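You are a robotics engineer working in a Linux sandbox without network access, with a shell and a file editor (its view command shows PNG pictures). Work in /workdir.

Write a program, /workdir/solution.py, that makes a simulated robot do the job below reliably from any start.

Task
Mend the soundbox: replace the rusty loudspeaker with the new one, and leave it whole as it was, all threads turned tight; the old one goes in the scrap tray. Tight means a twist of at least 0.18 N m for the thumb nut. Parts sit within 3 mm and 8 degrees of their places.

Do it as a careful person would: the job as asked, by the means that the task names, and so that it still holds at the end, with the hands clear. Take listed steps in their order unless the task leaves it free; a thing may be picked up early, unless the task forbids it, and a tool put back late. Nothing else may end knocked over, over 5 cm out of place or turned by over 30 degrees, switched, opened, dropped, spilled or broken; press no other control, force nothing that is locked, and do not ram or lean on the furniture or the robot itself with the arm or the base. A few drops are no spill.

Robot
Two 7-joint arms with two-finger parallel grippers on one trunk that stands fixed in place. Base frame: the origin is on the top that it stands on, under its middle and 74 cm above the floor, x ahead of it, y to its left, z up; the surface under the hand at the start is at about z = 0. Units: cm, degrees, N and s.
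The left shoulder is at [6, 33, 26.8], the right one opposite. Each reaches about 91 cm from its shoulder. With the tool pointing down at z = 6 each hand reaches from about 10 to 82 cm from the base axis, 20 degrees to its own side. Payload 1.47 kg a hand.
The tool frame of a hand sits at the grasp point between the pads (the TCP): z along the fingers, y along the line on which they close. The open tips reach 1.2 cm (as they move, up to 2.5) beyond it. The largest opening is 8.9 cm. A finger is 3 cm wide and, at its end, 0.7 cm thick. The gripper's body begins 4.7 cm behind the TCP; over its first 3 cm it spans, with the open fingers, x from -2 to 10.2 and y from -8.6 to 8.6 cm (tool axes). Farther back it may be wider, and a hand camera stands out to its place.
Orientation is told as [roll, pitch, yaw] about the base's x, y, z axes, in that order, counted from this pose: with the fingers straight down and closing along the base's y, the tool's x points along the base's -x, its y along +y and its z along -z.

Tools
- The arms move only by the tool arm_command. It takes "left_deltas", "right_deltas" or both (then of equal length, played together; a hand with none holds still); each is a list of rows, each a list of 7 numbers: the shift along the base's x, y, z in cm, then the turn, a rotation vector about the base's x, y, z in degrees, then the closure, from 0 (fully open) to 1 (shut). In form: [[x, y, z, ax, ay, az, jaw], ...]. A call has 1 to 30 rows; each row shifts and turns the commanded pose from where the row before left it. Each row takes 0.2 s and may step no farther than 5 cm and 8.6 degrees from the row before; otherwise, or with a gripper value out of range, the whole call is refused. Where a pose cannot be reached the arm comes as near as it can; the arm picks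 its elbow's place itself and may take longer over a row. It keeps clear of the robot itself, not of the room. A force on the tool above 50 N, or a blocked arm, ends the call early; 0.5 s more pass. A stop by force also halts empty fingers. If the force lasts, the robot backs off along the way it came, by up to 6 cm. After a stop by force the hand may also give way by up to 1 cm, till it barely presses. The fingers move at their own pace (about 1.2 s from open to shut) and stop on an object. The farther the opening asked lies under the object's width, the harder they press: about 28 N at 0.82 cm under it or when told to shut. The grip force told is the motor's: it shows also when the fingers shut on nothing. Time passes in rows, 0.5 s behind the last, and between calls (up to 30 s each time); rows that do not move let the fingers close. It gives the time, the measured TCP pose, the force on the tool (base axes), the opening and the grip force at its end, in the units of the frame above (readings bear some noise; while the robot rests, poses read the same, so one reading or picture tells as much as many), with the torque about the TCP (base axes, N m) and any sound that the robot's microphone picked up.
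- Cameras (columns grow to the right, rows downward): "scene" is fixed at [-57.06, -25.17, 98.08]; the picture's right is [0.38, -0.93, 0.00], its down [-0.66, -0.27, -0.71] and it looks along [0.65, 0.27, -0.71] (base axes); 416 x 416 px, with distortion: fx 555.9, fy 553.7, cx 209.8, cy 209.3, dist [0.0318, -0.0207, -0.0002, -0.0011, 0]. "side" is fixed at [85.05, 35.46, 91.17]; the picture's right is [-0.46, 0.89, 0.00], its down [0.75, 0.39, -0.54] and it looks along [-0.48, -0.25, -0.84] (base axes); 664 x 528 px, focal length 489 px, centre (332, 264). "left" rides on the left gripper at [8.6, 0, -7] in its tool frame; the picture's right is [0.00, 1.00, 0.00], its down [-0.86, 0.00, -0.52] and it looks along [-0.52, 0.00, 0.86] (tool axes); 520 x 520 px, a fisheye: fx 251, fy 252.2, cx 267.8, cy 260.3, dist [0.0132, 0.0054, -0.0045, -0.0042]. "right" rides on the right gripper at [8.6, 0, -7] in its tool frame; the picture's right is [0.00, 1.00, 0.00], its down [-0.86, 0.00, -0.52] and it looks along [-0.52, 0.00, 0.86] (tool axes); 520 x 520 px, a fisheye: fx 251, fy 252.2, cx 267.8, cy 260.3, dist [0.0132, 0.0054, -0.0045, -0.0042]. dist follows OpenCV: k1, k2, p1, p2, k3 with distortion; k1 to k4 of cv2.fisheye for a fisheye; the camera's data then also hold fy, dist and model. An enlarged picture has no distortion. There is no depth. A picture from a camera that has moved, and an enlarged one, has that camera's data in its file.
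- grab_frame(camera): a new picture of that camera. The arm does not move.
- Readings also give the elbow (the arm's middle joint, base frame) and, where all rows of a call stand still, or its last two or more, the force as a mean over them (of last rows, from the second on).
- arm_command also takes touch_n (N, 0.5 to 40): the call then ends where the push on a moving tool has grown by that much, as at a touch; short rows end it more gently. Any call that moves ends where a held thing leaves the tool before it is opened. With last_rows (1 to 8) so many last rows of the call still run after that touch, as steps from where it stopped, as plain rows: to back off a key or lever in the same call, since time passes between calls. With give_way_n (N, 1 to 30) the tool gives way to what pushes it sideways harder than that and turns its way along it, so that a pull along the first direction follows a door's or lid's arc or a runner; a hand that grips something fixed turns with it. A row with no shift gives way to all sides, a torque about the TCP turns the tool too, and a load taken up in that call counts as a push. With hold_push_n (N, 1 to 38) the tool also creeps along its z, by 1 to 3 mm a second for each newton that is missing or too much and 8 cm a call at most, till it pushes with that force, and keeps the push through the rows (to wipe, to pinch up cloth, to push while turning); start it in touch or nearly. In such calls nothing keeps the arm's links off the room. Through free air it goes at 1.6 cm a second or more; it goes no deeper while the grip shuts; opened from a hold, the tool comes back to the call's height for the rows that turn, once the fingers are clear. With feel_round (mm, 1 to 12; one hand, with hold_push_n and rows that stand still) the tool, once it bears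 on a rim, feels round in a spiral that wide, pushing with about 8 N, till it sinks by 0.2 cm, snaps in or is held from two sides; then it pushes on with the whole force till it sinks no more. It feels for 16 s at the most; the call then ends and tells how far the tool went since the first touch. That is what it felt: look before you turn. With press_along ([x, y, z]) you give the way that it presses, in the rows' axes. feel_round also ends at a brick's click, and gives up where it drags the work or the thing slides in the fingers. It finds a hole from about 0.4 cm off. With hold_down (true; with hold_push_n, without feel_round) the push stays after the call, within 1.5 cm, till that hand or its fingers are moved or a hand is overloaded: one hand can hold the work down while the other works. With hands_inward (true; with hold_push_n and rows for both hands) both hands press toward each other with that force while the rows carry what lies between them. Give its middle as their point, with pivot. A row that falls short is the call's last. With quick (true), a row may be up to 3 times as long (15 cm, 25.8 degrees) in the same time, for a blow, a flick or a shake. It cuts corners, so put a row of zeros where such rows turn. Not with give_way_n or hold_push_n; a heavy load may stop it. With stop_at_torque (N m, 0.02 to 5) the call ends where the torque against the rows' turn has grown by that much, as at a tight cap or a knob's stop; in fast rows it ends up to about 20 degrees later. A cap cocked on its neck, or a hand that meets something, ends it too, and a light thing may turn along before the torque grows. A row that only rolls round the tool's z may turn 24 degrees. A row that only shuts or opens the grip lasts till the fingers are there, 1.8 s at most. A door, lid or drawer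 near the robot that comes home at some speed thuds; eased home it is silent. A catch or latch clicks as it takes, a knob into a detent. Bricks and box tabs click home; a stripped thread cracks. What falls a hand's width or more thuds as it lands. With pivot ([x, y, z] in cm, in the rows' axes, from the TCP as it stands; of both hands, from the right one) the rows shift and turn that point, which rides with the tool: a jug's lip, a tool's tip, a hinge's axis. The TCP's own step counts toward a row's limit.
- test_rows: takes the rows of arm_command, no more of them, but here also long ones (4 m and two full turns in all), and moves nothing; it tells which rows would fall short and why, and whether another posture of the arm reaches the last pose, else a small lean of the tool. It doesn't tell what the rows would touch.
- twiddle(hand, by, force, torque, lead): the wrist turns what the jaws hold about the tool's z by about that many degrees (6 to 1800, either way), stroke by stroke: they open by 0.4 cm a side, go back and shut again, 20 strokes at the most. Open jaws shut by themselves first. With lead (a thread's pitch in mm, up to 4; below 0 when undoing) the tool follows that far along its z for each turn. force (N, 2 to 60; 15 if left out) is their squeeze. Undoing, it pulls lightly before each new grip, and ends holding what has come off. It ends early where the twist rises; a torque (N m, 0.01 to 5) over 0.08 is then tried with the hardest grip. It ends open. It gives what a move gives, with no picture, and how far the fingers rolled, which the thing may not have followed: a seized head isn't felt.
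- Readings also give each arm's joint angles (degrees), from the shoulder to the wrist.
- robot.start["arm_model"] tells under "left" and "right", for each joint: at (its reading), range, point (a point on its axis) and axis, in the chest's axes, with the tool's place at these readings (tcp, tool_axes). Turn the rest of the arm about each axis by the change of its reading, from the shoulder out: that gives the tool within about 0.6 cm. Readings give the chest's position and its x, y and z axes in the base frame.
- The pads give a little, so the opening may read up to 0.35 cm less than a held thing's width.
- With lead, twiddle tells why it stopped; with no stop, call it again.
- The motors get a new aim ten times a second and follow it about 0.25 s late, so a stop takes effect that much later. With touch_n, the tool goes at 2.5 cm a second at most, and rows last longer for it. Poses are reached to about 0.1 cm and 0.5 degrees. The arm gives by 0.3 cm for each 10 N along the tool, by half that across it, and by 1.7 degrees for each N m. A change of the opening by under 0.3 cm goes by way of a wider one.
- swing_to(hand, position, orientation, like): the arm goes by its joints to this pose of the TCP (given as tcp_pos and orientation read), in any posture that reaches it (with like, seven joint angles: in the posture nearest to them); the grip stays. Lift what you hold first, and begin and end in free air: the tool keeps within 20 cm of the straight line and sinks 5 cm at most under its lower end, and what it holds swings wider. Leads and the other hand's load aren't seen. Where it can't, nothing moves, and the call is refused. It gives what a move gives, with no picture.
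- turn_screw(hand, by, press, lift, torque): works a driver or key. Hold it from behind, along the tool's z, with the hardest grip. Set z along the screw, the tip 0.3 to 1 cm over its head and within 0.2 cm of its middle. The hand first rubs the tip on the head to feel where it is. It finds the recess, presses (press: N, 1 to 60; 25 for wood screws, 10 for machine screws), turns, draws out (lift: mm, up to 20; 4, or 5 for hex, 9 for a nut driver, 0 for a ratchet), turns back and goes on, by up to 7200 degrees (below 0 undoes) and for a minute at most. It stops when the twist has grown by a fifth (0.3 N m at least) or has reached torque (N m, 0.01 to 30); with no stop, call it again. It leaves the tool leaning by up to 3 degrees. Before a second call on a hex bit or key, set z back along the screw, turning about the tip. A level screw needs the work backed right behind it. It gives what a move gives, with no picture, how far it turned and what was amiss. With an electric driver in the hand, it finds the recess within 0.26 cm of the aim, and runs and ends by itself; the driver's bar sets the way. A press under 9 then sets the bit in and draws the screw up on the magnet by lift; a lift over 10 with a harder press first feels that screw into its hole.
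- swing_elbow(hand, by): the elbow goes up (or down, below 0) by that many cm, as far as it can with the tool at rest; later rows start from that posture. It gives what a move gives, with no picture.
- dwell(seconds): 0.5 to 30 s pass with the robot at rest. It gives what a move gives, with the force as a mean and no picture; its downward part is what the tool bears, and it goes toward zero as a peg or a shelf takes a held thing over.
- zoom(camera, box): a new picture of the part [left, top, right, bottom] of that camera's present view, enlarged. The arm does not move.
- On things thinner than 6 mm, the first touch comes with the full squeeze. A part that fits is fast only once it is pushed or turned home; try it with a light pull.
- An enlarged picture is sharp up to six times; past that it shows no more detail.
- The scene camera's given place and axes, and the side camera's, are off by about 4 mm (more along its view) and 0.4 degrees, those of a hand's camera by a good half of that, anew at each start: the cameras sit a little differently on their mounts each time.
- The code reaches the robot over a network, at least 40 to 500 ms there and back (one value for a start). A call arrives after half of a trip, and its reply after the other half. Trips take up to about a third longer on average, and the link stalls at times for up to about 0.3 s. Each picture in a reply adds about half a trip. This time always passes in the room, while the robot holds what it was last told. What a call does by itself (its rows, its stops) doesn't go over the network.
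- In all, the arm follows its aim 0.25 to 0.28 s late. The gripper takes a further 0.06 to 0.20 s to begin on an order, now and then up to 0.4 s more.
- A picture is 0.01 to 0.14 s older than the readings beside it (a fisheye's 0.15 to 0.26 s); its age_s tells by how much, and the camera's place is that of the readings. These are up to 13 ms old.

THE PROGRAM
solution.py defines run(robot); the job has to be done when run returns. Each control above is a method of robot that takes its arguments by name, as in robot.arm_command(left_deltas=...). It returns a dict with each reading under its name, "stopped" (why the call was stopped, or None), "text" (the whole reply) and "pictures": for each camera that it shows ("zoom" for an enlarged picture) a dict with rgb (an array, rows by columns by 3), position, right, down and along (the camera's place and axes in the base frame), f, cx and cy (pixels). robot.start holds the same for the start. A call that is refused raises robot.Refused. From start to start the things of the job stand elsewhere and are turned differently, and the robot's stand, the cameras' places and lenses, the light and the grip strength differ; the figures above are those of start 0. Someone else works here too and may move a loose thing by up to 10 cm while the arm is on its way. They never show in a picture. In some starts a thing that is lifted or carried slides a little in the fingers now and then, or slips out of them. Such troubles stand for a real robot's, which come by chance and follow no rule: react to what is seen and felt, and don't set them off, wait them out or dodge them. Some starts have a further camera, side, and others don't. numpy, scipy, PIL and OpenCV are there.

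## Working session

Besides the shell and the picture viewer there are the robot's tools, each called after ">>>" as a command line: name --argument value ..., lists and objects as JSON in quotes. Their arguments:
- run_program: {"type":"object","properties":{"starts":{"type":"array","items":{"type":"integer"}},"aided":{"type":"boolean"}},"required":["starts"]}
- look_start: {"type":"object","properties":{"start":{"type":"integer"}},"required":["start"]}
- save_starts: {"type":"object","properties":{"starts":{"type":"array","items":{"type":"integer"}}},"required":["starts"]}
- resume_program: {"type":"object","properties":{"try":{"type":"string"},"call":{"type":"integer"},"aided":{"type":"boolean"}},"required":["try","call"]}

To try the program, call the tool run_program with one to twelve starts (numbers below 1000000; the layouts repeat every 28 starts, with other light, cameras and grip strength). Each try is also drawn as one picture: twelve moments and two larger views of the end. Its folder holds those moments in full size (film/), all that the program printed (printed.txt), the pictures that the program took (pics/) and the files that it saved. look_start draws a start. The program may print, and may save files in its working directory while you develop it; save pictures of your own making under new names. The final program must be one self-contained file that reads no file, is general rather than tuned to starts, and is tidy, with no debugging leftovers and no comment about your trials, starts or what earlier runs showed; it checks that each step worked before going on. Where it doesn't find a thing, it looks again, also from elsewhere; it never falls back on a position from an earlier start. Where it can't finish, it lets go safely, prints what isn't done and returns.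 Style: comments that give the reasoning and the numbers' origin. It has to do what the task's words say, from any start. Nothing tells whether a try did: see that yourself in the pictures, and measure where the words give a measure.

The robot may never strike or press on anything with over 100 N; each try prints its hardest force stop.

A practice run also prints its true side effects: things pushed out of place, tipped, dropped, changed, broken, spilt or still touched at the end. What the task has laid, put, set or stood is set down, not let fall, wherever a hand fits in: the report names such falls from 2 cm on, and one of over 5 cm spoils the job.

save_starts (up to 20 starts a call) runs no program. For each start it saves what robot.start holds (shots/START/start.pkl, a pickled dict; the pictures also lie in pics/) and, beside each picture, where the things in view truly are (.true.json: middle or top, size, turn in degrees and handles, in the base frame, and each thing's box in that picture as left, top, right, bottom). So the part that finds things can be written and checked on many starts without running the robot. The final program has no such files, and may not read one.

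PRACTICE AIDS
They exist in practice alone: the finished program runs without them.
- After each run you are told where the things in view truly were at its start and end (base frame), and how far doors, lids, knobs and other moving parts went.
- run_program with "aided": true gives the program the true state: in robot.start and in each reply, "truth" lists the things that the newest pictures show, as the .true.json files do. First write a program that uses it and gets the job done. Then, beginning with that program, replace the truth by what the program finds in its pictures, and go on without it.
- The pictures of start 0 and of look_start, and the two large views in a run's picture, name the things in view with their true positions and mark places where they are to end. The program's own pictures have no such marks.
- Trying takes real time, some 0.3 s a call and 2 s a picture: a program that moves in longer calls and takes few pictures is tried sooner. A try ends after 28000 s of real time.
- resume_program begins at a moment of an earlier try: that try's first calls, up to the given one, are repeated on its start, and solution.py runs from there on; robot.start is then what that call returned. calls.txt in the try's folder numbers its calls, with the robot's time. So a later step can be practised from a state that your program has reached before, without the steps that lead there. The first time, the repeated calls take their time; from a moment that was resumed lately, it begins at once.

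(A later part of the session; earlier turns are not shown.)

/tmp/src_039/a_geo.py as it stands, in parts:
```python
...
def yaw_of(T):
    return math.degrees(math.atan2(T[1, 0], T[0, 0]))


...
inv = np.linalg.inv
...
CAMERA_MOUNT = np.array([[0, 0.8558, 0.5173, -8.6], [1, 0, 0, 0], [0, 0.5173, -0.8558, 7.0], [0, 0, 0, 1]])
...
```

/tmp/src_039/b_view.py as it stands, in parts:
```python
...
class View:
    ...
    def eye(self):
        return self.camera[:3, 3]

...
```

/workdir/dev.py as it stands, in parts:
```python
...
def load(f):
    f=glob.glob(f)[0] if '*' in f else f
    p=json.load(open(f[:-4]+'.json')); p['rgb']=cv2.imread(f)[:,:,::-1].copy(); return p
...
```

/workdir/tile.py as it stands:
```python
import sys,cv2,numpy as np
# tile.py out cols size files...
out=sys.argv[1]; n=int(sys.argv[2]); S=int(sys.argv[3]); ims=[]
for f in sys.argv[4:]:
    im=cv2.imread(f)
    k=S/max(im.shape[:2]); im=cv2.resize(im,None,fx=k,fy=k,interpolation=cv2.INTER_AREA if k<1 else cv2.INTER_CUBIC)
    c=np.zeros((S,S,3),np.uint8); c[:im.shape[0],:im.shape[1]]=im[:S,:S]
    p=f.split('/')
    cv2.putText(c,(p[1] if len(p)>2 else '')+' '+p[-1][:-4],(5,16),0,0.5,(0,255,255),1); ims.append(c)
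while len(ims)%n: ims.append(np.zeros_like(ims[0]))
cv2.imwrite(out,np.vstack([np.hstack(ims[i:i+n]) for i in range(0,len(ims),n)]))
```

View /workdir/runs/040_start132/film.png

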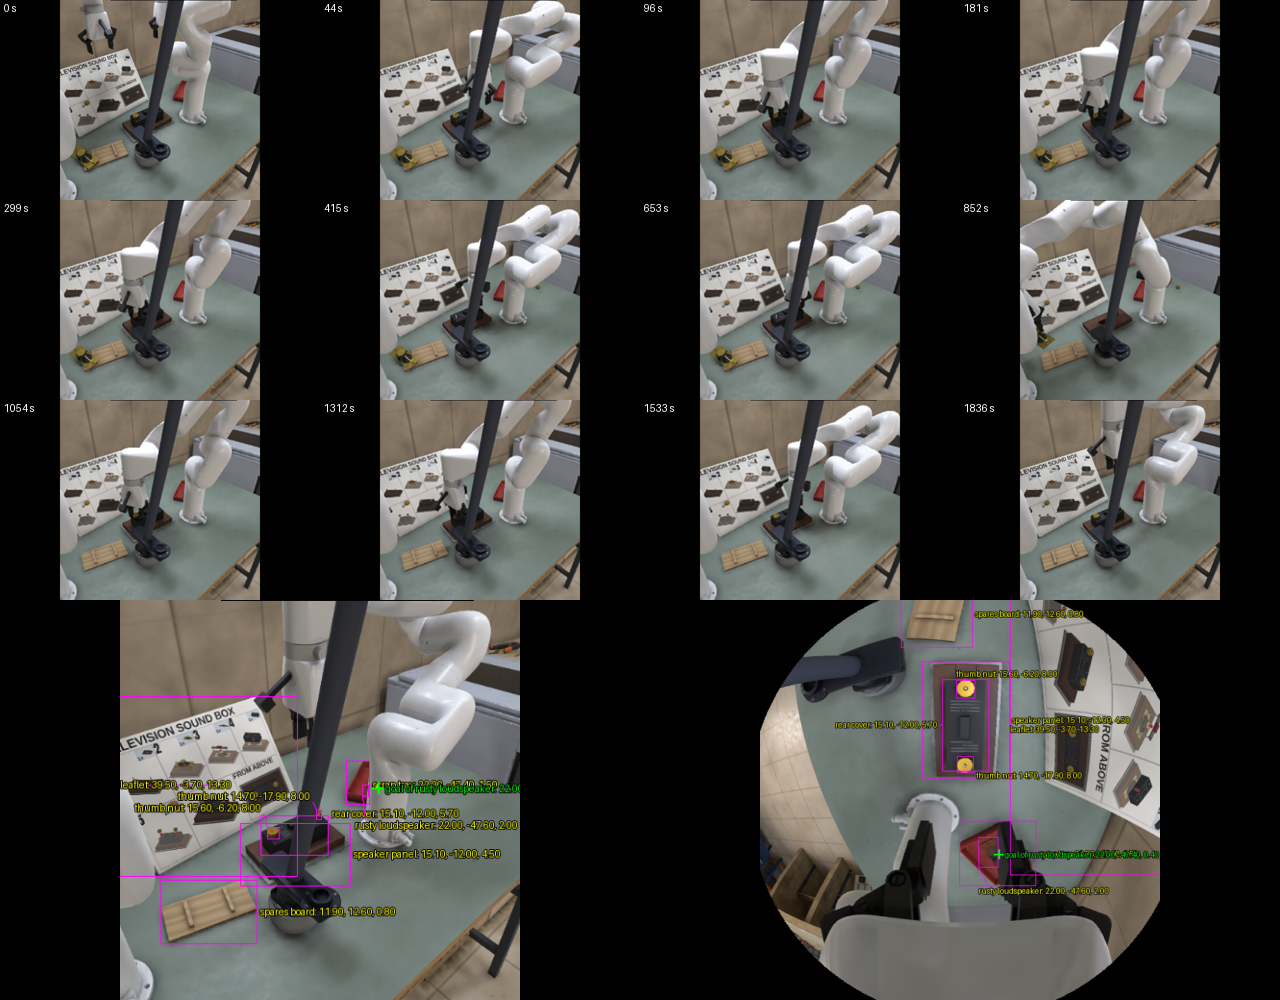

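```bash
cd /workdir; for f in 000_left 000_right 006_left 012_right 032_left; do echo $f; python3 -c "
import json;d=json.load(open('runs/040_start132/pics/$f.json'));print({k:(v if not isinstance(v,list) else [round(x,2) for x in v]) for k,v in d.items() if k in('position','down','along','right')})"; done; ls runs/040_start132/pics | sed -n 50,70p; python3 tile.py /tmp/t.png 3 420 runs/040_start132/pics/006_left.png runs/040_start132/pics/012_right.png runs/040_start132/pics/020_side.png runs/040_start132/pics/032_left.png runs/040_start132/pics/03[7-9]_right.png runs/040_start132/pics/000_side.png; grep -h "cannot" runs/03[15]_*/log.txt | cut -c1-230 | sed 's/\[.*\] -\?[0-9]* //' | sort | uniq -c | sort -rn | head -12
```

```text
000_left
{'position': [30.33, -5.43, 40.14], 'right': [0.0, 1.0, -0.0], 'down': [0.86, 0.0, 0.52], 'along': [0.52, -0.0, -0.86]}
000_right
{'position': [27.41, -39.43, 40.92], 'right': [-0.0, 1.0, -0.0], 'down': [0.86, 0.0, 0.52], 'along': [0.52, -0.0, -0.86]}
006_left
{'position': [28.54, -4.61, 46.14], 'right': [-0.18, 0.98, -0.0], 'down': [0.84, 0.16, 0.52], 'along': [0.51, 0.1, -0.86]}
012_right
{'position': [27.26, -45.17, 46.09], 'right': [-0.74, 0.67, 0.0], 'down': [0.57, 0.64, 0.52], 'along': [0.34, 0.39, -0.86]}
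032_left
{'position': [26.25, -1.4, 46.47], 'right': [-0.19, 0.98, 0.0], 'down': [0.84, 0.16, 0.52], 'along': [0.51, 0.1, -0.86]}
036_zoom.png
038_right.json
038_right.png
039_zoom.json
039_zoom.png
040_zoom.json
040_zoom.png
046_zoom.json
046_zoom.png
050_zoom.json
050_zoom.png
053_zoom.json
053_zoom.png
057_zoom.json
057_zoom.png
061_zoom.json
061_zoom.png
065_zoom.json
065_zoom.png
069_zoom.json
069_zoom.png
      1    cannot right right hand would fall short: row 9, 10, 11, 12, 13, 14, 15, 16, 17, 18, 19, 20, 22, 23, 24, 25 (row 9: the arm would meet the robot's body; short by 0.4 cm and 2.0 degrees; another posture o
      1    cannot right right hand would fall short: row 7, 8, 9, 10, 11, 12, 13, 14, 15, 16, 17, 18, 19, 20, 21, 22, 23, 25 (row 7: the arm would meet the robot's body; short by 1.9 cm and 7.0 degrees; another postu
      1    cannot right right hand would fall short: row 7, 8, 9, 10, 11, 12, 13, 14, 15, 16, 17, 18, 19, 20, 21 (row 7: the arm would meet the robot's body; short by 2.2 cm and 7.0 degrees; another posture of the 
      1    cannot right right hand would fall short: row 6, 7, 8, 9, 10, 11, 12, 13, 14, 15, 16, 17, 18, 19, 20, 21, 25 (row 6: the arm would meet the robot's body; short by 1.9 cm and 6.0 degrees; another posture 
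      1    cannot right right hand would fall short: row 6, 7, 8, 9, 10, 11, 12, 13, 14, 15, 16, 17, 18, 19, 20, 21, 22, 23, 24, 26 (row 6: the arm would meet the robot's body; short by 1.1 cm and 5.0 degrees; anot
      1    cannot right right hand would fall short: row 6, 7, 8, 9, 10, 11, 12, 13, 14, 15, 16, 17, 18, 19, 20, 21, 22, 23, 24, 25, 27, 28, 29 (row 6: the arm would meet the robot's body; short by 0.4 cm and 1.0 de
      1    cannot right right hand would fall short: row 6, 7, 8, 9, 10, 11, 12, 13, 14, 15, 16, 17, 18, 19, 20, 21, 22, 23, 24, 25, 26, 27, 28 (row 6: the arm would meet the robot's body; short by 1.4 cm and 7.0 d
      1    cannot right right hand would fall short: row 6, 7, 8, 9, 10, 11, 12, 13, 14, 15, 16, 17, 18, 19, 20, 21, 22 (row 6: the arm would meet the robot's body; short by 1.7 cm and 7.0 degrees; another posture 
      1    cannot right right hand would fall short: row 6, 7, 8, 9, 10, 11, 12, 13, 14, 15, 16, 17, 18, 19, 20 (row 6: the arm would meet the robot's body; short by 2.4 cm and 7.0 degrees; another posture of the a
      1    cannot right right hand would fall short: row 4, 5, 6, 7, 8, 9, 10, 11, 12, 13, 14, 15, 16, 17, 18, 19, 20, 21, 24, 25 (row 4: the arm would meet the robot's body; short by 1.2 cm and 4.0 degrees; another
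      1    cannot right right hand would fall short: row 3, 4, 5, 6, 7, 8, 9, 10, 11, 12, 13, 14, 15, 16, 17, 18, 19, 20, 23, 24 (row 3: the arm would meet the robot's body; short by 0.9 cm and 3.0 degrees; another 
      1    cannot right right hand would fall short: row 3, 4, 5, 6, 7, 8, 9, 10, 11, 12, 13, 14, 15, 16, 17, 18, 19, 20, 21, 22, 24, 25, 26 (row 3: the arm would meet the robot's body; short by 0.5 cm and 1.0 degre
```

View /tmp/t.png

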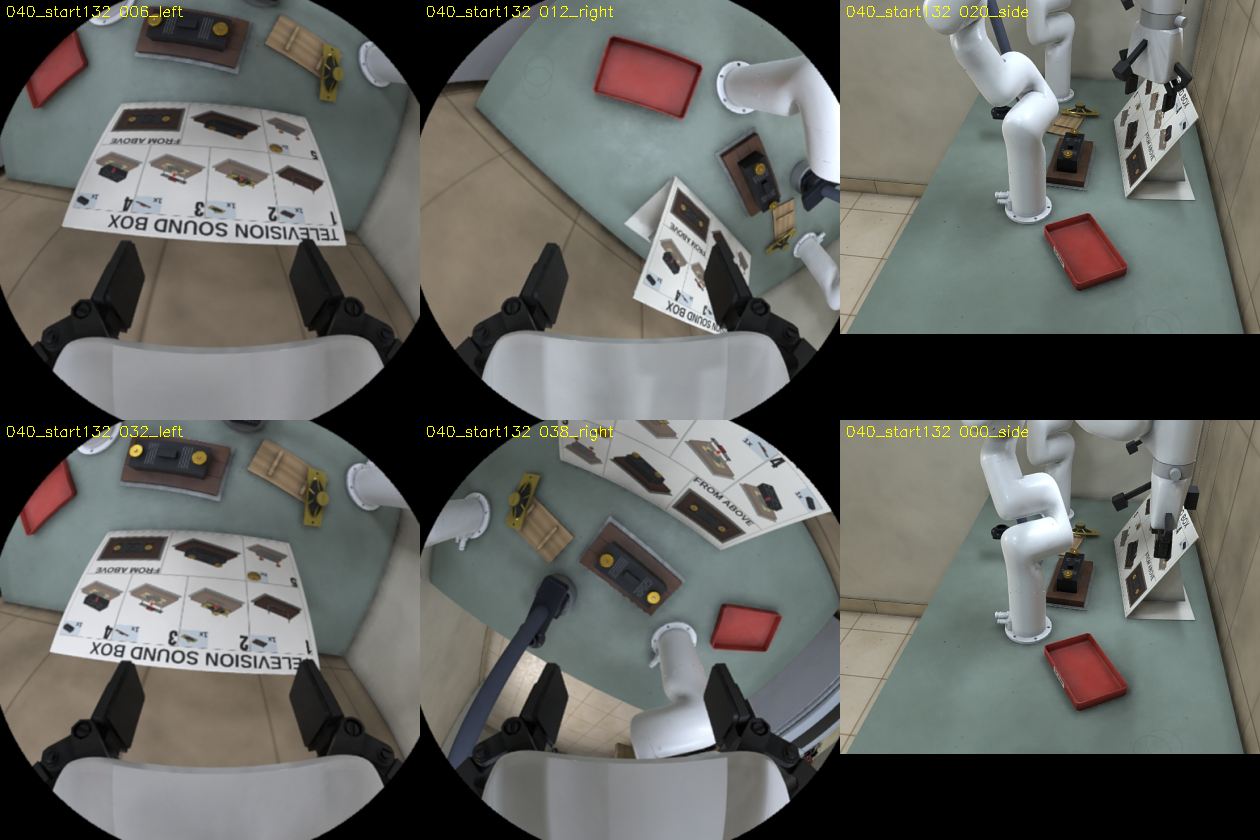

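```bash
cd /workdir; grep -h "cannot" runs/*/log.txt | grep -o "(row [0-9]*: [^;]*" | sed 's/(row [0-9]*: //' | sort | uniq -c | sort -rn | head; grep -l "other arm" runs/*/log.txt runs/*/printed.txt | head; python3 - <<'E'
import json,numpy as np
exec(open('/workdir/src/a_geo.py').read())
for f in ['006_left','012_right','032_left','038_right']:
    d=json.load(open(f'/workdir/runs/040_start132/pics/{f}.json')); C=np.eye(4); C[:3]=np.array([d[k] for k in('right','down','along','position')]).T
    H=C@inv(CAMERA_MOUNT); print(f,H[:3,3].round(1),round(yaw_of(H)),'cam',C[:3,3].round(1))
E
```

```text
   1247 the arm would meet the robot's body
    457 the arm is stretched
    283 joint 6, 7 at its end (1 is at the shoulder)
    262 joint 2, 4 at its end (1 is at the shoulder)
     62 joint 4 at its end (1 is at the shoulder)
     44 the arm would meet the other arm
      5 joint 2, 6 at its end (1 is at the shoulder)
      4 joint 6 at its end (1 is at the shoulder)
      2 joint 2, 6, 7 at its end (1 is at the shoulder)
      1 joint 7 at its end (1 is at the shoulder)
runs/016_start12/log.txt
runs/023_start18/log.txt
runs/025_start46/log.txt
runs/030_start12/log.txt
runs/031_start76/log.txt
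runs/011_start10/printed.txt
runs/011_start12/printed.txt
runs/011_start20/printed.txt
runs/011_start3/printed.txt
runs/040_start132/printed.txt
006_left [37.  -3.  39.1] 11 cam [28.5 -4.6 46.1]
012_right [ 33.  -38.8  39.1] 48 cam [ 27.3 -45.2  46.1]
032_left [34.7  0.3 39.5] 11 cam [26.2 -1.4 46.5]
038_right [ 18.2 -11.2  39.1] -144 cam [25.2 -6.2 46. ]
```

```bash
cd /workdir; grep -H "^DROP" runs/039_*/log.txt | sed 's/runs\/039_//; s/\/log.txt:DROP//' | cut -c1-150; echo; grep -n "SETBACK\|STEP" runs/039_start10/log.txt | head -20
```

```text
start0 rusty loudspeaker v 14 panel [-28.05 19.01] [([14.4, -10.0, 2.0], -164.0, 0)]
start0 rusty loudspeaker v 10 panel [-27.97 19.02] [([17.5, -8.9, 3.4], -161.0, 13)]
start0 rusty loudspeaker v 6 panel [-24.81 13.89] [([16.2, -8.1, 3.3], -151.0, 11)]
start0 new loudspeaker v 14 panel [4.84 -2.85] [([49.6, 23.8, 1.6], -76.0, 0)]
start10 rear cover v 15 panel [-16.89 31.56] [([16.9, -11.4, 2.9], -76.0, 0)]
start10 rear cover v 14 panel [-16.82 31.66] [([17.4, -13.5, 2.9], -76.0, 0)]
start10 rear cover v 4 panel [-16.82 31.73] [([18.5, -14.1, 2.9], -76.0, 0)]
start10 clamp strap v 14 panel [-17.49 13.83] [([35.2, 0.7, 0.6], -77.0, 0)]
start10 rusty loudspeaker v 11 panel [-32.20 5.91] [([48.5, -13.4, 2.0], -121.0, 0)]
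start10 rusty loudspeaker v 11 panel [-29.12 0.73] [([49.5, -12.3, 3.3], -118.0, 12)]
start10 rusty loudspeaker v 8 panel [-29.18 0.85] [([49.9, -11.9, 3.3], -118.0, 12)]
start10 clamp strap v 14 panel [0.00 -0.04] [([29.6, 9.1, 0.6], -32.0, 180)]
start12 rear cover v 10 panel [-25.53 7.34] [([22.0, -28.6, 2.9], -152.0, 147)]
start14 rear cover v 14 panel [18.96 18.75] [([24.1, 39.1, 3.0], -114.0, 90)]
start18 rear cover v 11 panel [-23.97 -23.58] [([37.0, -36.2, 3.3], -129.0, 147)]
start3 rear cover v 5 panel [4.86 -4.37] [([44.0, 29.7, 3.0], -73.0, 90)]
start5 rear cover v 15 panel [11.77 24.08] [([25.1, 38.1, 3.7], -138.0, 6)]
start5 rear cover v 12 panel [12.87 26.92] [([24.2, 49.3, 2.9], -137.0, 0)]
start5 rusty loudspeaker v 14 panel [-24.56 -21.26] [([14.9, -6.7, 3.4], 43.0, 12)]
start5 rusty loudspeaker v 6 panel [-18.98 -19.33] [([14.3, -7.6, 3.3], 9.0, 11)]
start5 new loudspeaker v 7 panel [10.41 -2.54] [([40.9, 24.8, 1.6], 138.0, 0)]
start5 new loudspeaker v 9 panel [0.10 -0.06] [([33.8, 7.5, 1.6], -163.0, 180)]
start8 rear cover v 15 panel [10.31 17.63] [([32.5, 30.6, 2.9], -150.0, 0)]
start8 rear cover v 13 panel [14.82 25.29] [([27.6, 47.3, 2.9], -148.0, 0)]
start8 rear cover v 7 panel [14.60 25.37] [([27.6, 46.7, 2.9], -150.0, 0)]
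start8 clamp strap v 14 panel [24.45 -13.96] [([56.4, 22.4, 0.6], -175.0, 0)]
start8 clamp strap v 15 panel [24.62 -13.98] [([58.5, 23.2, 0.6], 175.0, 0)]
start8 clamp strap v 9 panel [24.66 -14.06] [([62.0, 24.7, 0.6], -178.0, 0)]
start8 rusty loudspeaker v 5 panel [-13.41 -6.13] [([26.5, 3.5, 2.1], 135.0, 104)]

1:STEP find the panel
23:STEP take off the thumb nut
117:SETBACK the left arm was stopped: stopped in row 13 (left hand): the held thing left the tool; the commanded pose is now the measured one
158:SETBACK something is in the way under the thumb nut
162:SETBACK the thumb nut can't be made out in the hand
165:SETBACK the thumb nut can't be made out in the hand
168:SETBACK the thumb nut can't be made out in the hand
170:SETBACK the left arm was stopped: stopped in row 1 (left hand): the held thing left the tool; the commanded pose is now the measured one
273:STEP take off the thumb nut
372:STEP take off the rear cover
391:SETBACK injected
411:SETBACK injected
432:SETBACK injected
456:STEP take off the clamp strap
476:SETBACK injected
501:STEP scrap the rusty loudspeaker
524:SETBACK injected
547:SETBACK injected
569:SETBACK injected
599:STEP fit the new loudspeaker
```

```bash
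cd /workdir; for f in runs/0{16,17,25,31,35,39}_*/log.txt; do grep -B3 "left the tool" $f | awk -v f=$f '{a[NR]=$0} /left the tool/{print f": "substr(a[NR-1],1,70); print "      -> "substr($0,1,95)}' | grep -v "^--" ; done | cut -c1-140 | head -80
```

```text
runs/017_start11/log.txt:    held [-0.02 0.02 -7.29 -0.25 -0.51 179.66]
      -> 894 l arm 24 {'touch_n': 4} [-7.95 13.98 12.21] [-0.6, 0.2, 53.6] F [0.4, -0.6, 1.0] gap 0.0 j 
runs/017_start11/log.txt: 894 l arm 24 {'touch_n': 4} [-7.95 13.98 12.21] [-0.6, 0.2, 53.6] F [0
      -> SETBACK the left arm was stopped: stopped in row 16 (left hand): the held thing left the tool; 
runs/017_start11/log.txt: 1416 l arm 1  [25.99 47.93 2.84] [0.2, -0.1, -129.0] F [0.3, -0.8, 0.0
      -> 1420 l arm 5 {'touch_n': 15} [25.98 47.98 11.60] [0.2, -0.1, -129.0] F [-0.1, 1.0, 0.6] gap 0.0
runs/017_start11/log.txt: 1420 l arm 5 {'touch_n': 15} [25.98 47.98 11.60] [0.2, -0.1, -129.0] F
      -> SETBACK the left arm was stopped: stopped in row 5 (left hand): the held thing left the tool; t
runs/017_start15/log.txt: 860 l arm 1  [32.06 45.97 7.25] [0.1, -0.3, 176.7] F [-1.2, 0.4, -0.2]
      -> 862 l arm 5 {'touch_n': 15} [32.00 45.95 10.77] [0.1, -0.3, 176.7] F [-0.3, 0.4, 0.8] gap 0.0 j
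runs/017_start15/log.txt: 862 l arm 5 {'touch_n': 15} [32.00 45.95 10.77] [0.1, -0.3, 176.7] F [
      -> SETBACK the left arm was stopped: stopped in row 2 (left hand): the held thing left the tool; t
runs/025_start46/log.txt: 760 r arm 1  [6.04 14.05 2.82] [-0.5, -0.1, -30.1] F [-0.6, 0.1, -0.3]
      -> 764 r arm 5 {'touch_n': 15} [5.98 14.10 8.81] [-0.4, -0.1, -30.1] F [0.7, -0.3, -0.5] gap 0.02 
runs/025_start46/log.txt: 764 r arm 5 {'touch_n': 15} [5.98 14.10 8.81] [-0.4, -0.1, -30.1] F [0
      -> SETBACK the right arm was stopped: stopped in row 3 (right hand): the held thing left the tool;
runs/025_start49/log.txt: 589 l arm 1  [36.86 16.82 7.15] [0.2, 0.2, 90.9] F [-0.3, 0.9, 1.0] ga
      -> 592 l arm 4 {'touch_n': 15} [36.91 16.85 12.53] [0.1, 0.2, 90.9] F [0.1, 0.5, -0.3] gap 0.01 j 
runs/025_start49/log.txt: 592 l arm 4 {'touch_n': 15} [36.91 16.85 12.53] [0.1, 0.2, 90.9] F [0.
      -> SETBACK the left arm was stopped: stopped in row 3 (left hand): the held thing left the tool; t
runs/031_start70/log.txt: SETBACK the rear cover can't be made out in the hand
      -> 821 l arm 16  [35.80 54.57 21.21] [-0.3, -18.0, -85.3] F [0.9, -0.6, 0.4] gap 0.0 e 3 j -30 50 
runs/031_start70/log.txt: 821 l arm 16  [35.80 54.57 21.21] [-0.3, -18.0, -85.3] F [0.9, -0.6, 0
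      -> SETBACK the left arm was stopped: stopped in row 1 (left hand): the held thing left the tool; t
runs/031_start71/log.txt: 262 l arm 1  [36.95 20.29 11.13] [0.6, -0.7, -1.7] F [0.1, 0.3, -0.1] 
      -> 264 l arm 2 {'touch_n': 15} [36.96 20.13 14.01] [0.6, -0.7, -1.7] F [0.2, -0.6, 0.5] gap 0.0 e 
runs/031_start71/log.txt: 264 l arm 2 {'touch_n': 15} [36.96 20.13 14.01] [0.6, -0.7, -1.7] F [0
      -> SETBACK the left arm was stopped: stopped in row 2 (left hand): the held thing left the tool; t
runs/031_start72/log.txt:    held [0.07 -0.00 -2.80 0.33 0.08 -179.83]
      -> 901 l arm 18  [47.31 28.93 14.21] [-0.2, 0.3, -155.8] F [-0.6, 0.3, 0.1] gap 0.0 e 0 j -3 30 st
runs/031_start72/log.txt: 901 l arm 18  [47.31 28.93 14.21] [-0.2, 0.3, -155.8] F [-0.6, 0.3, 0.
      -> SETBACK the left arm was stopped: stopped in row 10 (left hand): the held thing left the tool; 
runs/031_start75/log.txt: 882 l arm 1  [60.69 29.96 3.09] [-0.2, -18.0, 176.5] F [-1.5, 0.0, -0.
      -> 885 l arm 6 {'touch_n': 15} [60.58 30.06 7.92] [-0.2, -18.1, 176.5] F [0.2, 0.4, 0.5] gap 0.0 e
runs/031_start75/log.txt: 885 l arm 6 {'touch_n': 15} [60.58 30.06 7.92] [-0.2, -18.1, 176.5] F 
      -> SETBACK the left arm was stopped: stopped in row 3 (left hand): the held thing left the tool; t
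runs/035_start103/log.txt: 1331 l arm 1  [20.04 47.93 7.19] [-0.3, -0.1, -132.7] F [0.4, 0.0, -0.
      -> 1337 l arm 5 {'touch_n': 15} [20.12 47.87 18.40] [-0.3, -0.1, -132.7] F [-0.1, -0.6, -0.7] gap 
runs/035_start103/log.txt: 1337 l arm 5 {'touch_n': 15} [20.12 47.87 18.40] [-0.3, -0.1, -132.7] 
      -> SETBACK the left arm was stopped: stopped in row 5 (left hand): the held thing left the tool; t
runs/035_start85/log.txt: 957 l arm 1  [30.04 40.12 7.31] [0.1, 0.0, -163.3] F [0.0, 0.7, -0.3] 
      -> 959 l arm 5 {'touch_n': 15} [29.99 40.09 10.92] [0.1, 0.0, -163.3] F [0.9, 0.0, 0.8] gap 0.0 e 
runs/035_start85/log.txt: 959 l arm 5 {'touch_n': 15} [29.99 40.09 10.92] [0.1, 0.0, -163.3] F [
      -> SETBACK the left arm was stopped: stopped in row 2 (left hand): the held thing left the tool; t
runs/035_start87/log.txt: SETBACK the thumb nut did not come off
      -> 1338 l arm 2  [25.17 23.97 14.49] [0.2, 0.3, -168.3] F [-0.7, 0.1, -0.3] gap 0.0 e -5 j 13 27 s
runs/035_start87/log.txt: 1338 l arm 2  [25.17 23.97 14.49] [0.2, 0.3, -168.3] F [-0.7, 0.1, -0.
      -> SETBACK the left arm was stopped: stopped in row 2 (left hand): the held thing left the tool; t
runs/035_start87/log.txt: SETBACK the left arm was stopped: stopped in row 2 (left hand): the he
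      -> 1339 l arm 2  [25.20 23.95 14.53] [0.2, 0.2, -168.4] F [0.0, -0.2, 0.4] gap 0.0 e -5 j 13 27 st
runs/035_start87/log.txt: 1339 l arm 2  [25.20 23.95 14.53] [0.2, 0.2, -168.4] F [0.0, -0.2, 0.4
      -> SETBACK the left arm was stopped: stopped in row 1 (left hand): the held thing left the tool; t
runs/035_start91/log.txt: 2022 l arm 1  [23.97 49.92 2.74] [0.0, 0.0, -144.0] F [-0.3, -0.1, -0.
      -> 2025 l arm 5 {'touch_n': 15} [23.96 49.90 5.82] [0.0, 0.0, -144.0] F [0.0, 0.5, -0.6] gap 0.05 
runs/035_start91/log.txt: 2025 l arm 5 {'touch_n': 15} [23.96 49.90 5.82] [0.0, 0.0, -144.0] F [
      -> SETBACK the left arm was stopped: stopped in row 2 (left hand): the held thing left the tool; t
runs/035_start91/log.txt:    WALL -2.2
      -> 2097 l arm 26 {'touch_n': 10} [34.58 37.83 14.27] [-0.2, 0.2, 168.0] F [-0.2, -0.6, 0.4] gap 0.
runs/035_start91/log.txt: 2097 l arm 26 {'touch_n': 10} [34.58 37.83 14.27] [-0.2, 0.2, 168.0] F
      -> SETBACK the left arm was stopped: stopped in row 7 (left hand): the held thing left the tool; t
runs/039_start10/log.txt:    held [-0.27 0.08 -2.81 0.06 0.17 18.82]
      -> 401 l arm 24 {'touch_n': 4} [21.95 10.37 9.50] [-0.1, -0.1, 124.8] F [-0.1, -0.1, -0.1] gap 0.0
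runs/039_start10/log.txt: 401 l arm 24 {'touch_n': 4} [21.95 10.37 9.50] [-0.1, -0.1, 124.8] F [
      -> SETBACK the left arm was stopped: stopped in row 13 (left hand): the held thing left the tool; 
runs/039_start10/log.txt: SETBACK the thumb nut can't be made out in the hand
      -> 486 l arm 3  [26.14 1.96 14.27] [0.3, -0.2, 122.5] F [0.3, 0.7, -0.6] gap 0.0 e -3 j 22 -6 stop
runs/039_start10/log.txt: 486 l arm 3  [26.14 1.96 14.27] [0.3, -0.2, 122.5] F [0.3, 0.7, -0.6] 
      -> SETBACK the left arm was stopped: stopped in row 1 (left hand): the held thing left the tool; t
runs/039_start5/log.txt:    held [0.07 -0.01 -2.79 0.15 -0.49 156.48]
      -> 794 l arm 10  [26.02 3.90 14.26] [0.1, -0.1, 124.3] F [-1.3, 0.5, -0.7] gap 0.0 e -3 j 19 -6 st
runs/039_start5/log.txt: 794 l arm 10  [26.02 3.90 14.26] [0.1, -0.1, 124.3] F [-1.3, 0.5, -0.7
      -> SETBACK the left arm was stopped: stopped in row 10 (left hand): the held thing left the tool; 
runs/039_start5/log.txt: 961 l arm 1  [24.49 20.27 10.12] [-0.1, 0.0, -153.9] F [0.1, -0.6, 0.5
      -> 964 l arm 4 {'touch_n': 10} [24.43 20.23 15.34] [-0.1, 0.0, -153.9] F [0.7, 0.3, -0.1] gap 0.0 
runs/039_start5/log.txt: 964 l arm 4 {'touch_n': 10} [24.43 20.23 15.34] [-0.1, 0.0, -153.9] F 
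      -> SETBACK the left arm was stopped: stopped in row 3 (left hand): the held thing left the tool; t
```

```bash
cd /workdir; sed -n 112,172p runs/039_start10/log.txt | cut -c1-170
```

```text
   held [-0.24 0.06 -2.81 0.47 0.18 18.67]
397 l arm 14  [21.91 10.20 14.39] [-0.1, -0.1, 124.7] F [0.8, 0.2, 0.0] gap 2.59 e -5 j 16 -9  
   fit 14 held thumb nut [21.93 10.08 11.42] yaw 143.7 tilt 0.3 edges 0.90 col 0.00
   held [-0.27 0.08 -2.81 0.06 0.17 18.82]
401 l arm 24 {'touch_n': 4} [21.95 10.37 9.50] [-0.1, -0.1, 124.8] F [-0.1, -0.1, -0.1] gap 0.0 e -4 j 18 -9 stopped in row 13 (left hand): the held thing left the tool; 
SETBACK the left arm was stopped: stopped in row 13 (left hand): the held thing left the tool; the commanded pose is now the measured one
402 l arm 1  [21.95 10.37 9.49] [-0.1, -0.1, 124.8] F [0.1, -1.0, -0.6] gap 1.6 e -4 j 18 -9  
403 l arm 2  [21.95 10.43 14.01] [-0.1, 0.0, 124.8] F [0.1, 0.7, 0.1] gap 1.6 e -5 j 16 -10  
404 l arm 3  [22.01 10.40 19.59] [-0.1, 0.0, 124.8] F [0.1, -0.8, -0.4] gap 1.6 e -5 j 15 -10  
406 l arm 2  [22.01 10.41 19.55] [-0.1, -0.2, 124.8] F [-0.6, 0.7, -1.0] gap 1.6 e -5 j 15 -10  
407 l arm 1  [22.01 10.41 19.54] [-0.1, -0.2, 124.8] F [0.2, 0.8, -0.4] gap 8.85 e -5 j 15 -10  
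   fit 15  thumb nut [22.21 10.15 -0.17] yaw -8.5 tilt 1.9 edges 0.89 col 0.97
412 l arm 6  [22.16 10.13 12.67] [0.1, 0.0, 111.4] F [0.9, 0.4, 0.0] gap 8.85 e -4 j 14 -21  
414 l arm 1  [22.16 10.14 12.66] [0.1, 0.0, 111.4] F [-0.3, -1.1, 0.5] gap 4.36 e -4 j 14 -21  
   fit 16  thumb nut [22.24 10.13 -0.04] yaw 141.5 tilt 1.9 edges 0.93 col 0.97
418 l arm 16 {'touch_n': 5} [22.23 10.03 5.39] [0.1, 0.0, 111.4] F [0.2, 0.5, 0.1] gap 4.36 e -2 j 16 -20  
   fit 17  thumb nut [22.22 10.11 0.03] yaw 141.7 tilt 0.8 edges 0.95 col 0.97
422 l arm 12 {'touch_n': 5} [22.19 10.13 2.72] [0.1, 0.0, 111.8] F [-0.1, 0.6, 0.7] gap 4.36 e -1 j 17 -19  
423 l arm 2  [22.19 10.12 2.73] [-0.2, 0.1, 111.5] F [0.4, -0.2, 0.0] gap 4.36 e -1 j 18 -18  
424 l arm 1  [22.20 10.11 2.73] [-0.2, 0.1, 111.5] F [1.4, 0.8, -0.1] gap 2.61 e -1 j 18 -18  
430 l arm 5 {'touch_n': 10} [22.24 10.26 14.29] [-0.2, 0.1, 111.5] F [0.0, 0.2, -0.6] gap 2.61 e -4 j 14 -21  
   fit 18 held thumb nut [22.20 10.25 11.59] yaw 140.8 tilt 1.2 edges 0.84 col 0.00
   held [0.04 0.05 -2.73 0.10 -0.14 29.45]
433 l arm 7  [28.04 -2.00 14.23] [-0.1, -0.2, 121.9] F [0.1, 0.0, -0.2] gap 2.61 e -1 j 21 -2  
   fit 19 held thumb nut [28.02 -2.05 11.59] yaw 151.2 tilt 0.9 edges 0.89 col 0.00
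   held [0.04 0.06 -2.73 0.07 0.19 29.36]
439 l arm 24 {'touch_n': 4} [28.06 -2.11 3.39] [-0.1, -0.1, 121.9] F [0.1, 0.8, -0.8] gap 2.61 e 2 j 20 6  
442 l arm 11 {'touch_n': 2.5} [28.05 -2.04 2.73] [-0.1, -0.1, 121.9] F [0.5, -0.3, 0.8] gap 2.61 e 2 j 19 7 stopped in row 10 (left hand): the force on the tool changed b
444 l arm 1  [28.05 -2.04 2.72] [-0.1, -0.1, 121.9] F [0.1, 0.5, -0.5] gap 4.28 e 2 j 19 7  
445 l arm 5  [27.99 -1.96 12.71] [-0.1, 0.0, 122.0] F [0.1, 0.3, 0.2] gap 4.28 e -1 j 22 -1  
   fit 20  thumb nut [27.98 -2.00 -0.03] yaw 151.9 tilt 0.5 edges 0.87 col 0.97
448 l arm 3  [28.00 -2.08 12.81] [-0.1, -0.1, 121.9] F [0.6, -0.1, -0.7] gap 4.28 e -1 j 22 -1  
449 l arm 1  [28.00 -2.06 12.80] [0.1, 0.3, 121.9] F [0.6, 0.0, -0.4] gap 4.95 e 0 j 22 -1  
   fit 21  thumb nut [27.98 -2.04 -0.02] yaw 152.0 tilt 0.5 edges 0.86 col 0.97
454 l arm 17 {'touch_n': 5} [28.03 -2.05 5.22] [-0.1, -0.2, 121.9] F [-0.6, -0.1, -0.8] gap 4.44 e 2 j 21 4  
   fit 22  thumb nut [28.01 -2.05 0.04] yaw 152.2 tilt 0.1 edges 0.93 col 0.97
457 l arm 11 {'touch_n': 5} [28.05 -2.06 2.75] [-0.1, -0.2, 121.9] F [-0.4, -0.6, 0.0] gap 4.44 e 2 j 20 7  
458 l arm 2  [27.97 -2.07 2.78] [0.1, 0.3, 121.9] F [-0.1, -0.1, -0.1] gap 4.44 e 2 j 20 7  
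459 l arm 1  [27.96 -2.06 2.77] [0.1, 0.3, 121.9] F [0.4, -0.7, -0.2] gap 2.62 e 2 j 20 7  
465 l arm 5 {'touch_n': 10} [27.99 -1.91 14.30] [0.1, 0.3, 121.9] F [-0.2, -0.1, -1.1] gap 2.62 e -1 j 22 -2  
   fit 23 held thumb nut [27.98 -1.98 11.62] yaw 151.5 tilt 1.1 edges 0.90 col 0.00
   held [0.07 0.05 -2.78 -0.24 -0.22 29.63]
468 l arm 7  [22.02 9.83 14.23] [0.4, -0.2, 124.9] F [0.2, 0.7, 0.2] gap 2.62 e -5 j 17 -10  
   fit 24 held thumb nut [22.00 9.76 11.55] yaw 154.4 tilt 0.7 edges 0.87 col 0.00
   held [0.06 0.04 -2.78 -0.38 0.29 29.56]
474 l arm 24 {'touch_n': 4} [22.11 10.06 4.32] [0.2, 0.2, 124.9] F [-0.1, 0.7, -1.1] gap 2.35 e -2 j 21 -8 stopped in row 23 (left hand): the force on the tool changed by
SETBACK something is in the way under the thumb nut
476 l arm 4  [22.13 10.02 14.40] [0.2, 0.3, 124.9] F [-0.5, -0.1, -0.4] gap 2.35 e -5 j 17 -10  
478 l arm 5  [26.05 1.93 14.20] [0.3, -0.2, 123.0] F [0.0, 0.1, -0.3] gap 2.35 e -2 j 22 -5  
   fit 25 held thumb nut [25.84 1.67 11.39] yaw 170.3 tilt 0.3 edges 0.07 col 0.00
SETBACK the thumb nut can't be made out in the hand
481 l arm 3  [26.14 2.07 14.30] [0.7, -0.4, 122.9] F [-0.1, 0.5, 0.0] gap 2.35 e -2 j 22 -6  
   fit 26 held thumb nut [25.91 1.81 11.50] yaw 168.9 tilt 0.4 edges 0.08 col 0.00
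SETBACK the thumb nut can't be made out in the hand
484 l arm 3  [26.14 1.96 14.26] [0.3, -0.2, 122.5] F [-0.2, 0.0, -0.3] gap 2.35 e -2 j 22 -6  
   fit 27 held thumb nut [25.92 1.73 11.45] yaw 169.6 tilt 0.2 edges 0.08 col 0.00
SETBACK the thumb nut can't be made out in the hand
486 l arm 3  [26.14 1.96 14.27] [0.3, -0.2, 122.5] F [0.3, 0.7, -0.6] gap 0.0 e -3 j 22 -6 stopped in row 1 (left hand): the held thing left the tool; the commanded pose 
SETBACK the left arm was stopped: stopped in row 1 (left hand): the held thing left the tool; the commanded pose is now the measured one
487 l arm 1  [26.14 1.96 14.27] [0.3, -0.2, 122.5] F [0.4, 0.4, -0.5] gap 1.58 e -3 j 22 -6  
488 l arm 3  [26.12 1.99 19.46] [0.3, -0.1, 122.5] F [-0.1, -0.1, -0.9] gap 1.58 e -4 j 20 -7  
```

```bash
cd /workdir; ls runs/039_start10/ | grep -v "^fit" ; grep -n "47[0-9]\.\|46[0-9]\.\|48[0-9]\." runs/039_start10/calls.txt | head -30; ls runs/039_start10/pics/*left.png | head -20; python3 tile.py /tmp/t.png 4 330 runs/039_start10/fit0{17,19,23,24,25,26}.jpg
```

```text
calls.txt
film
film.png
log.txt
pics
printed.txt
solution.py
state1091.pk
state1124.pk
state1158.pk
state1229.pk
state1304.pk
state1337.pk
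state1370.pk
state1489.pk
state401.pk
state474.pk
state478.pk
state481.pk
state484.pk
state486.pk
159:159 464.7 s arm_command
160:160 464.8 s zoom
161:161 465.7 s grab_frame
162:162 466.3 s test_rows
163:163 468.4 s arm_command
164:164 468.5 s zoom
165:165 474.5 s arm_command
166:166 475.9 s arm_command
167:167 476.1 s grab_frame
168:168 476.7 s test_rows
169:169 478.3 s arm_command
170:170 478.5 s zoom
171:171 479.2 s grab_frame
172:172 479.8 s test_rows
173:173 481.0 s arm_command
174:174 481.2 s zoom
175:175 481.8 s grab_frame
176:176 482.4 s test_rows
177:177 483.7 s arm_command
178:178 483.9 s zoom
179:179 484.6 s grab_frame
180:180 485.1 s test_rows
181:181 486.0 s arm_command
182:182 487.2 s arm_command
183:183 488.5 s arm_command
184:184 489.6 s arm_command
689:689 1460.0 s arm_command
690:690 1460.2 s zoom
691:691 1460.9 s test_rows
692:692 1463.8 s arm_command
runs/039_start10/pics/000_left.png
runs/039_start10/pics/006_left.png
runs/039_start10/pics/152_left.png
runs/039_start10/pics/163_left.png
runs/039_start10/pics/177_left.png
runs/039_start10/pics/198_left.png
runs/039_start10/pics/205_left.png
runs/039_start10/pics/209_left.png
runs/039_start10/pics/213_left.png
runs/039_start10/pics/217_left.png
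runs/039_start10/pics/225_left.png
runs/039_start10/pics/235_left.png
runs/039_start10/pics/246_left.png
runs/039_start10/pics/260_left.png
runs/039_start10/pics/278_left.png
runs/039_start10/pics/288_left.png
runs/039_start10/pics/299_left.png
runs/039_start10/pics/309_left.png
runs/039_start10/pics/331_left.png
runs/039_start10/pics/439_left.png
```

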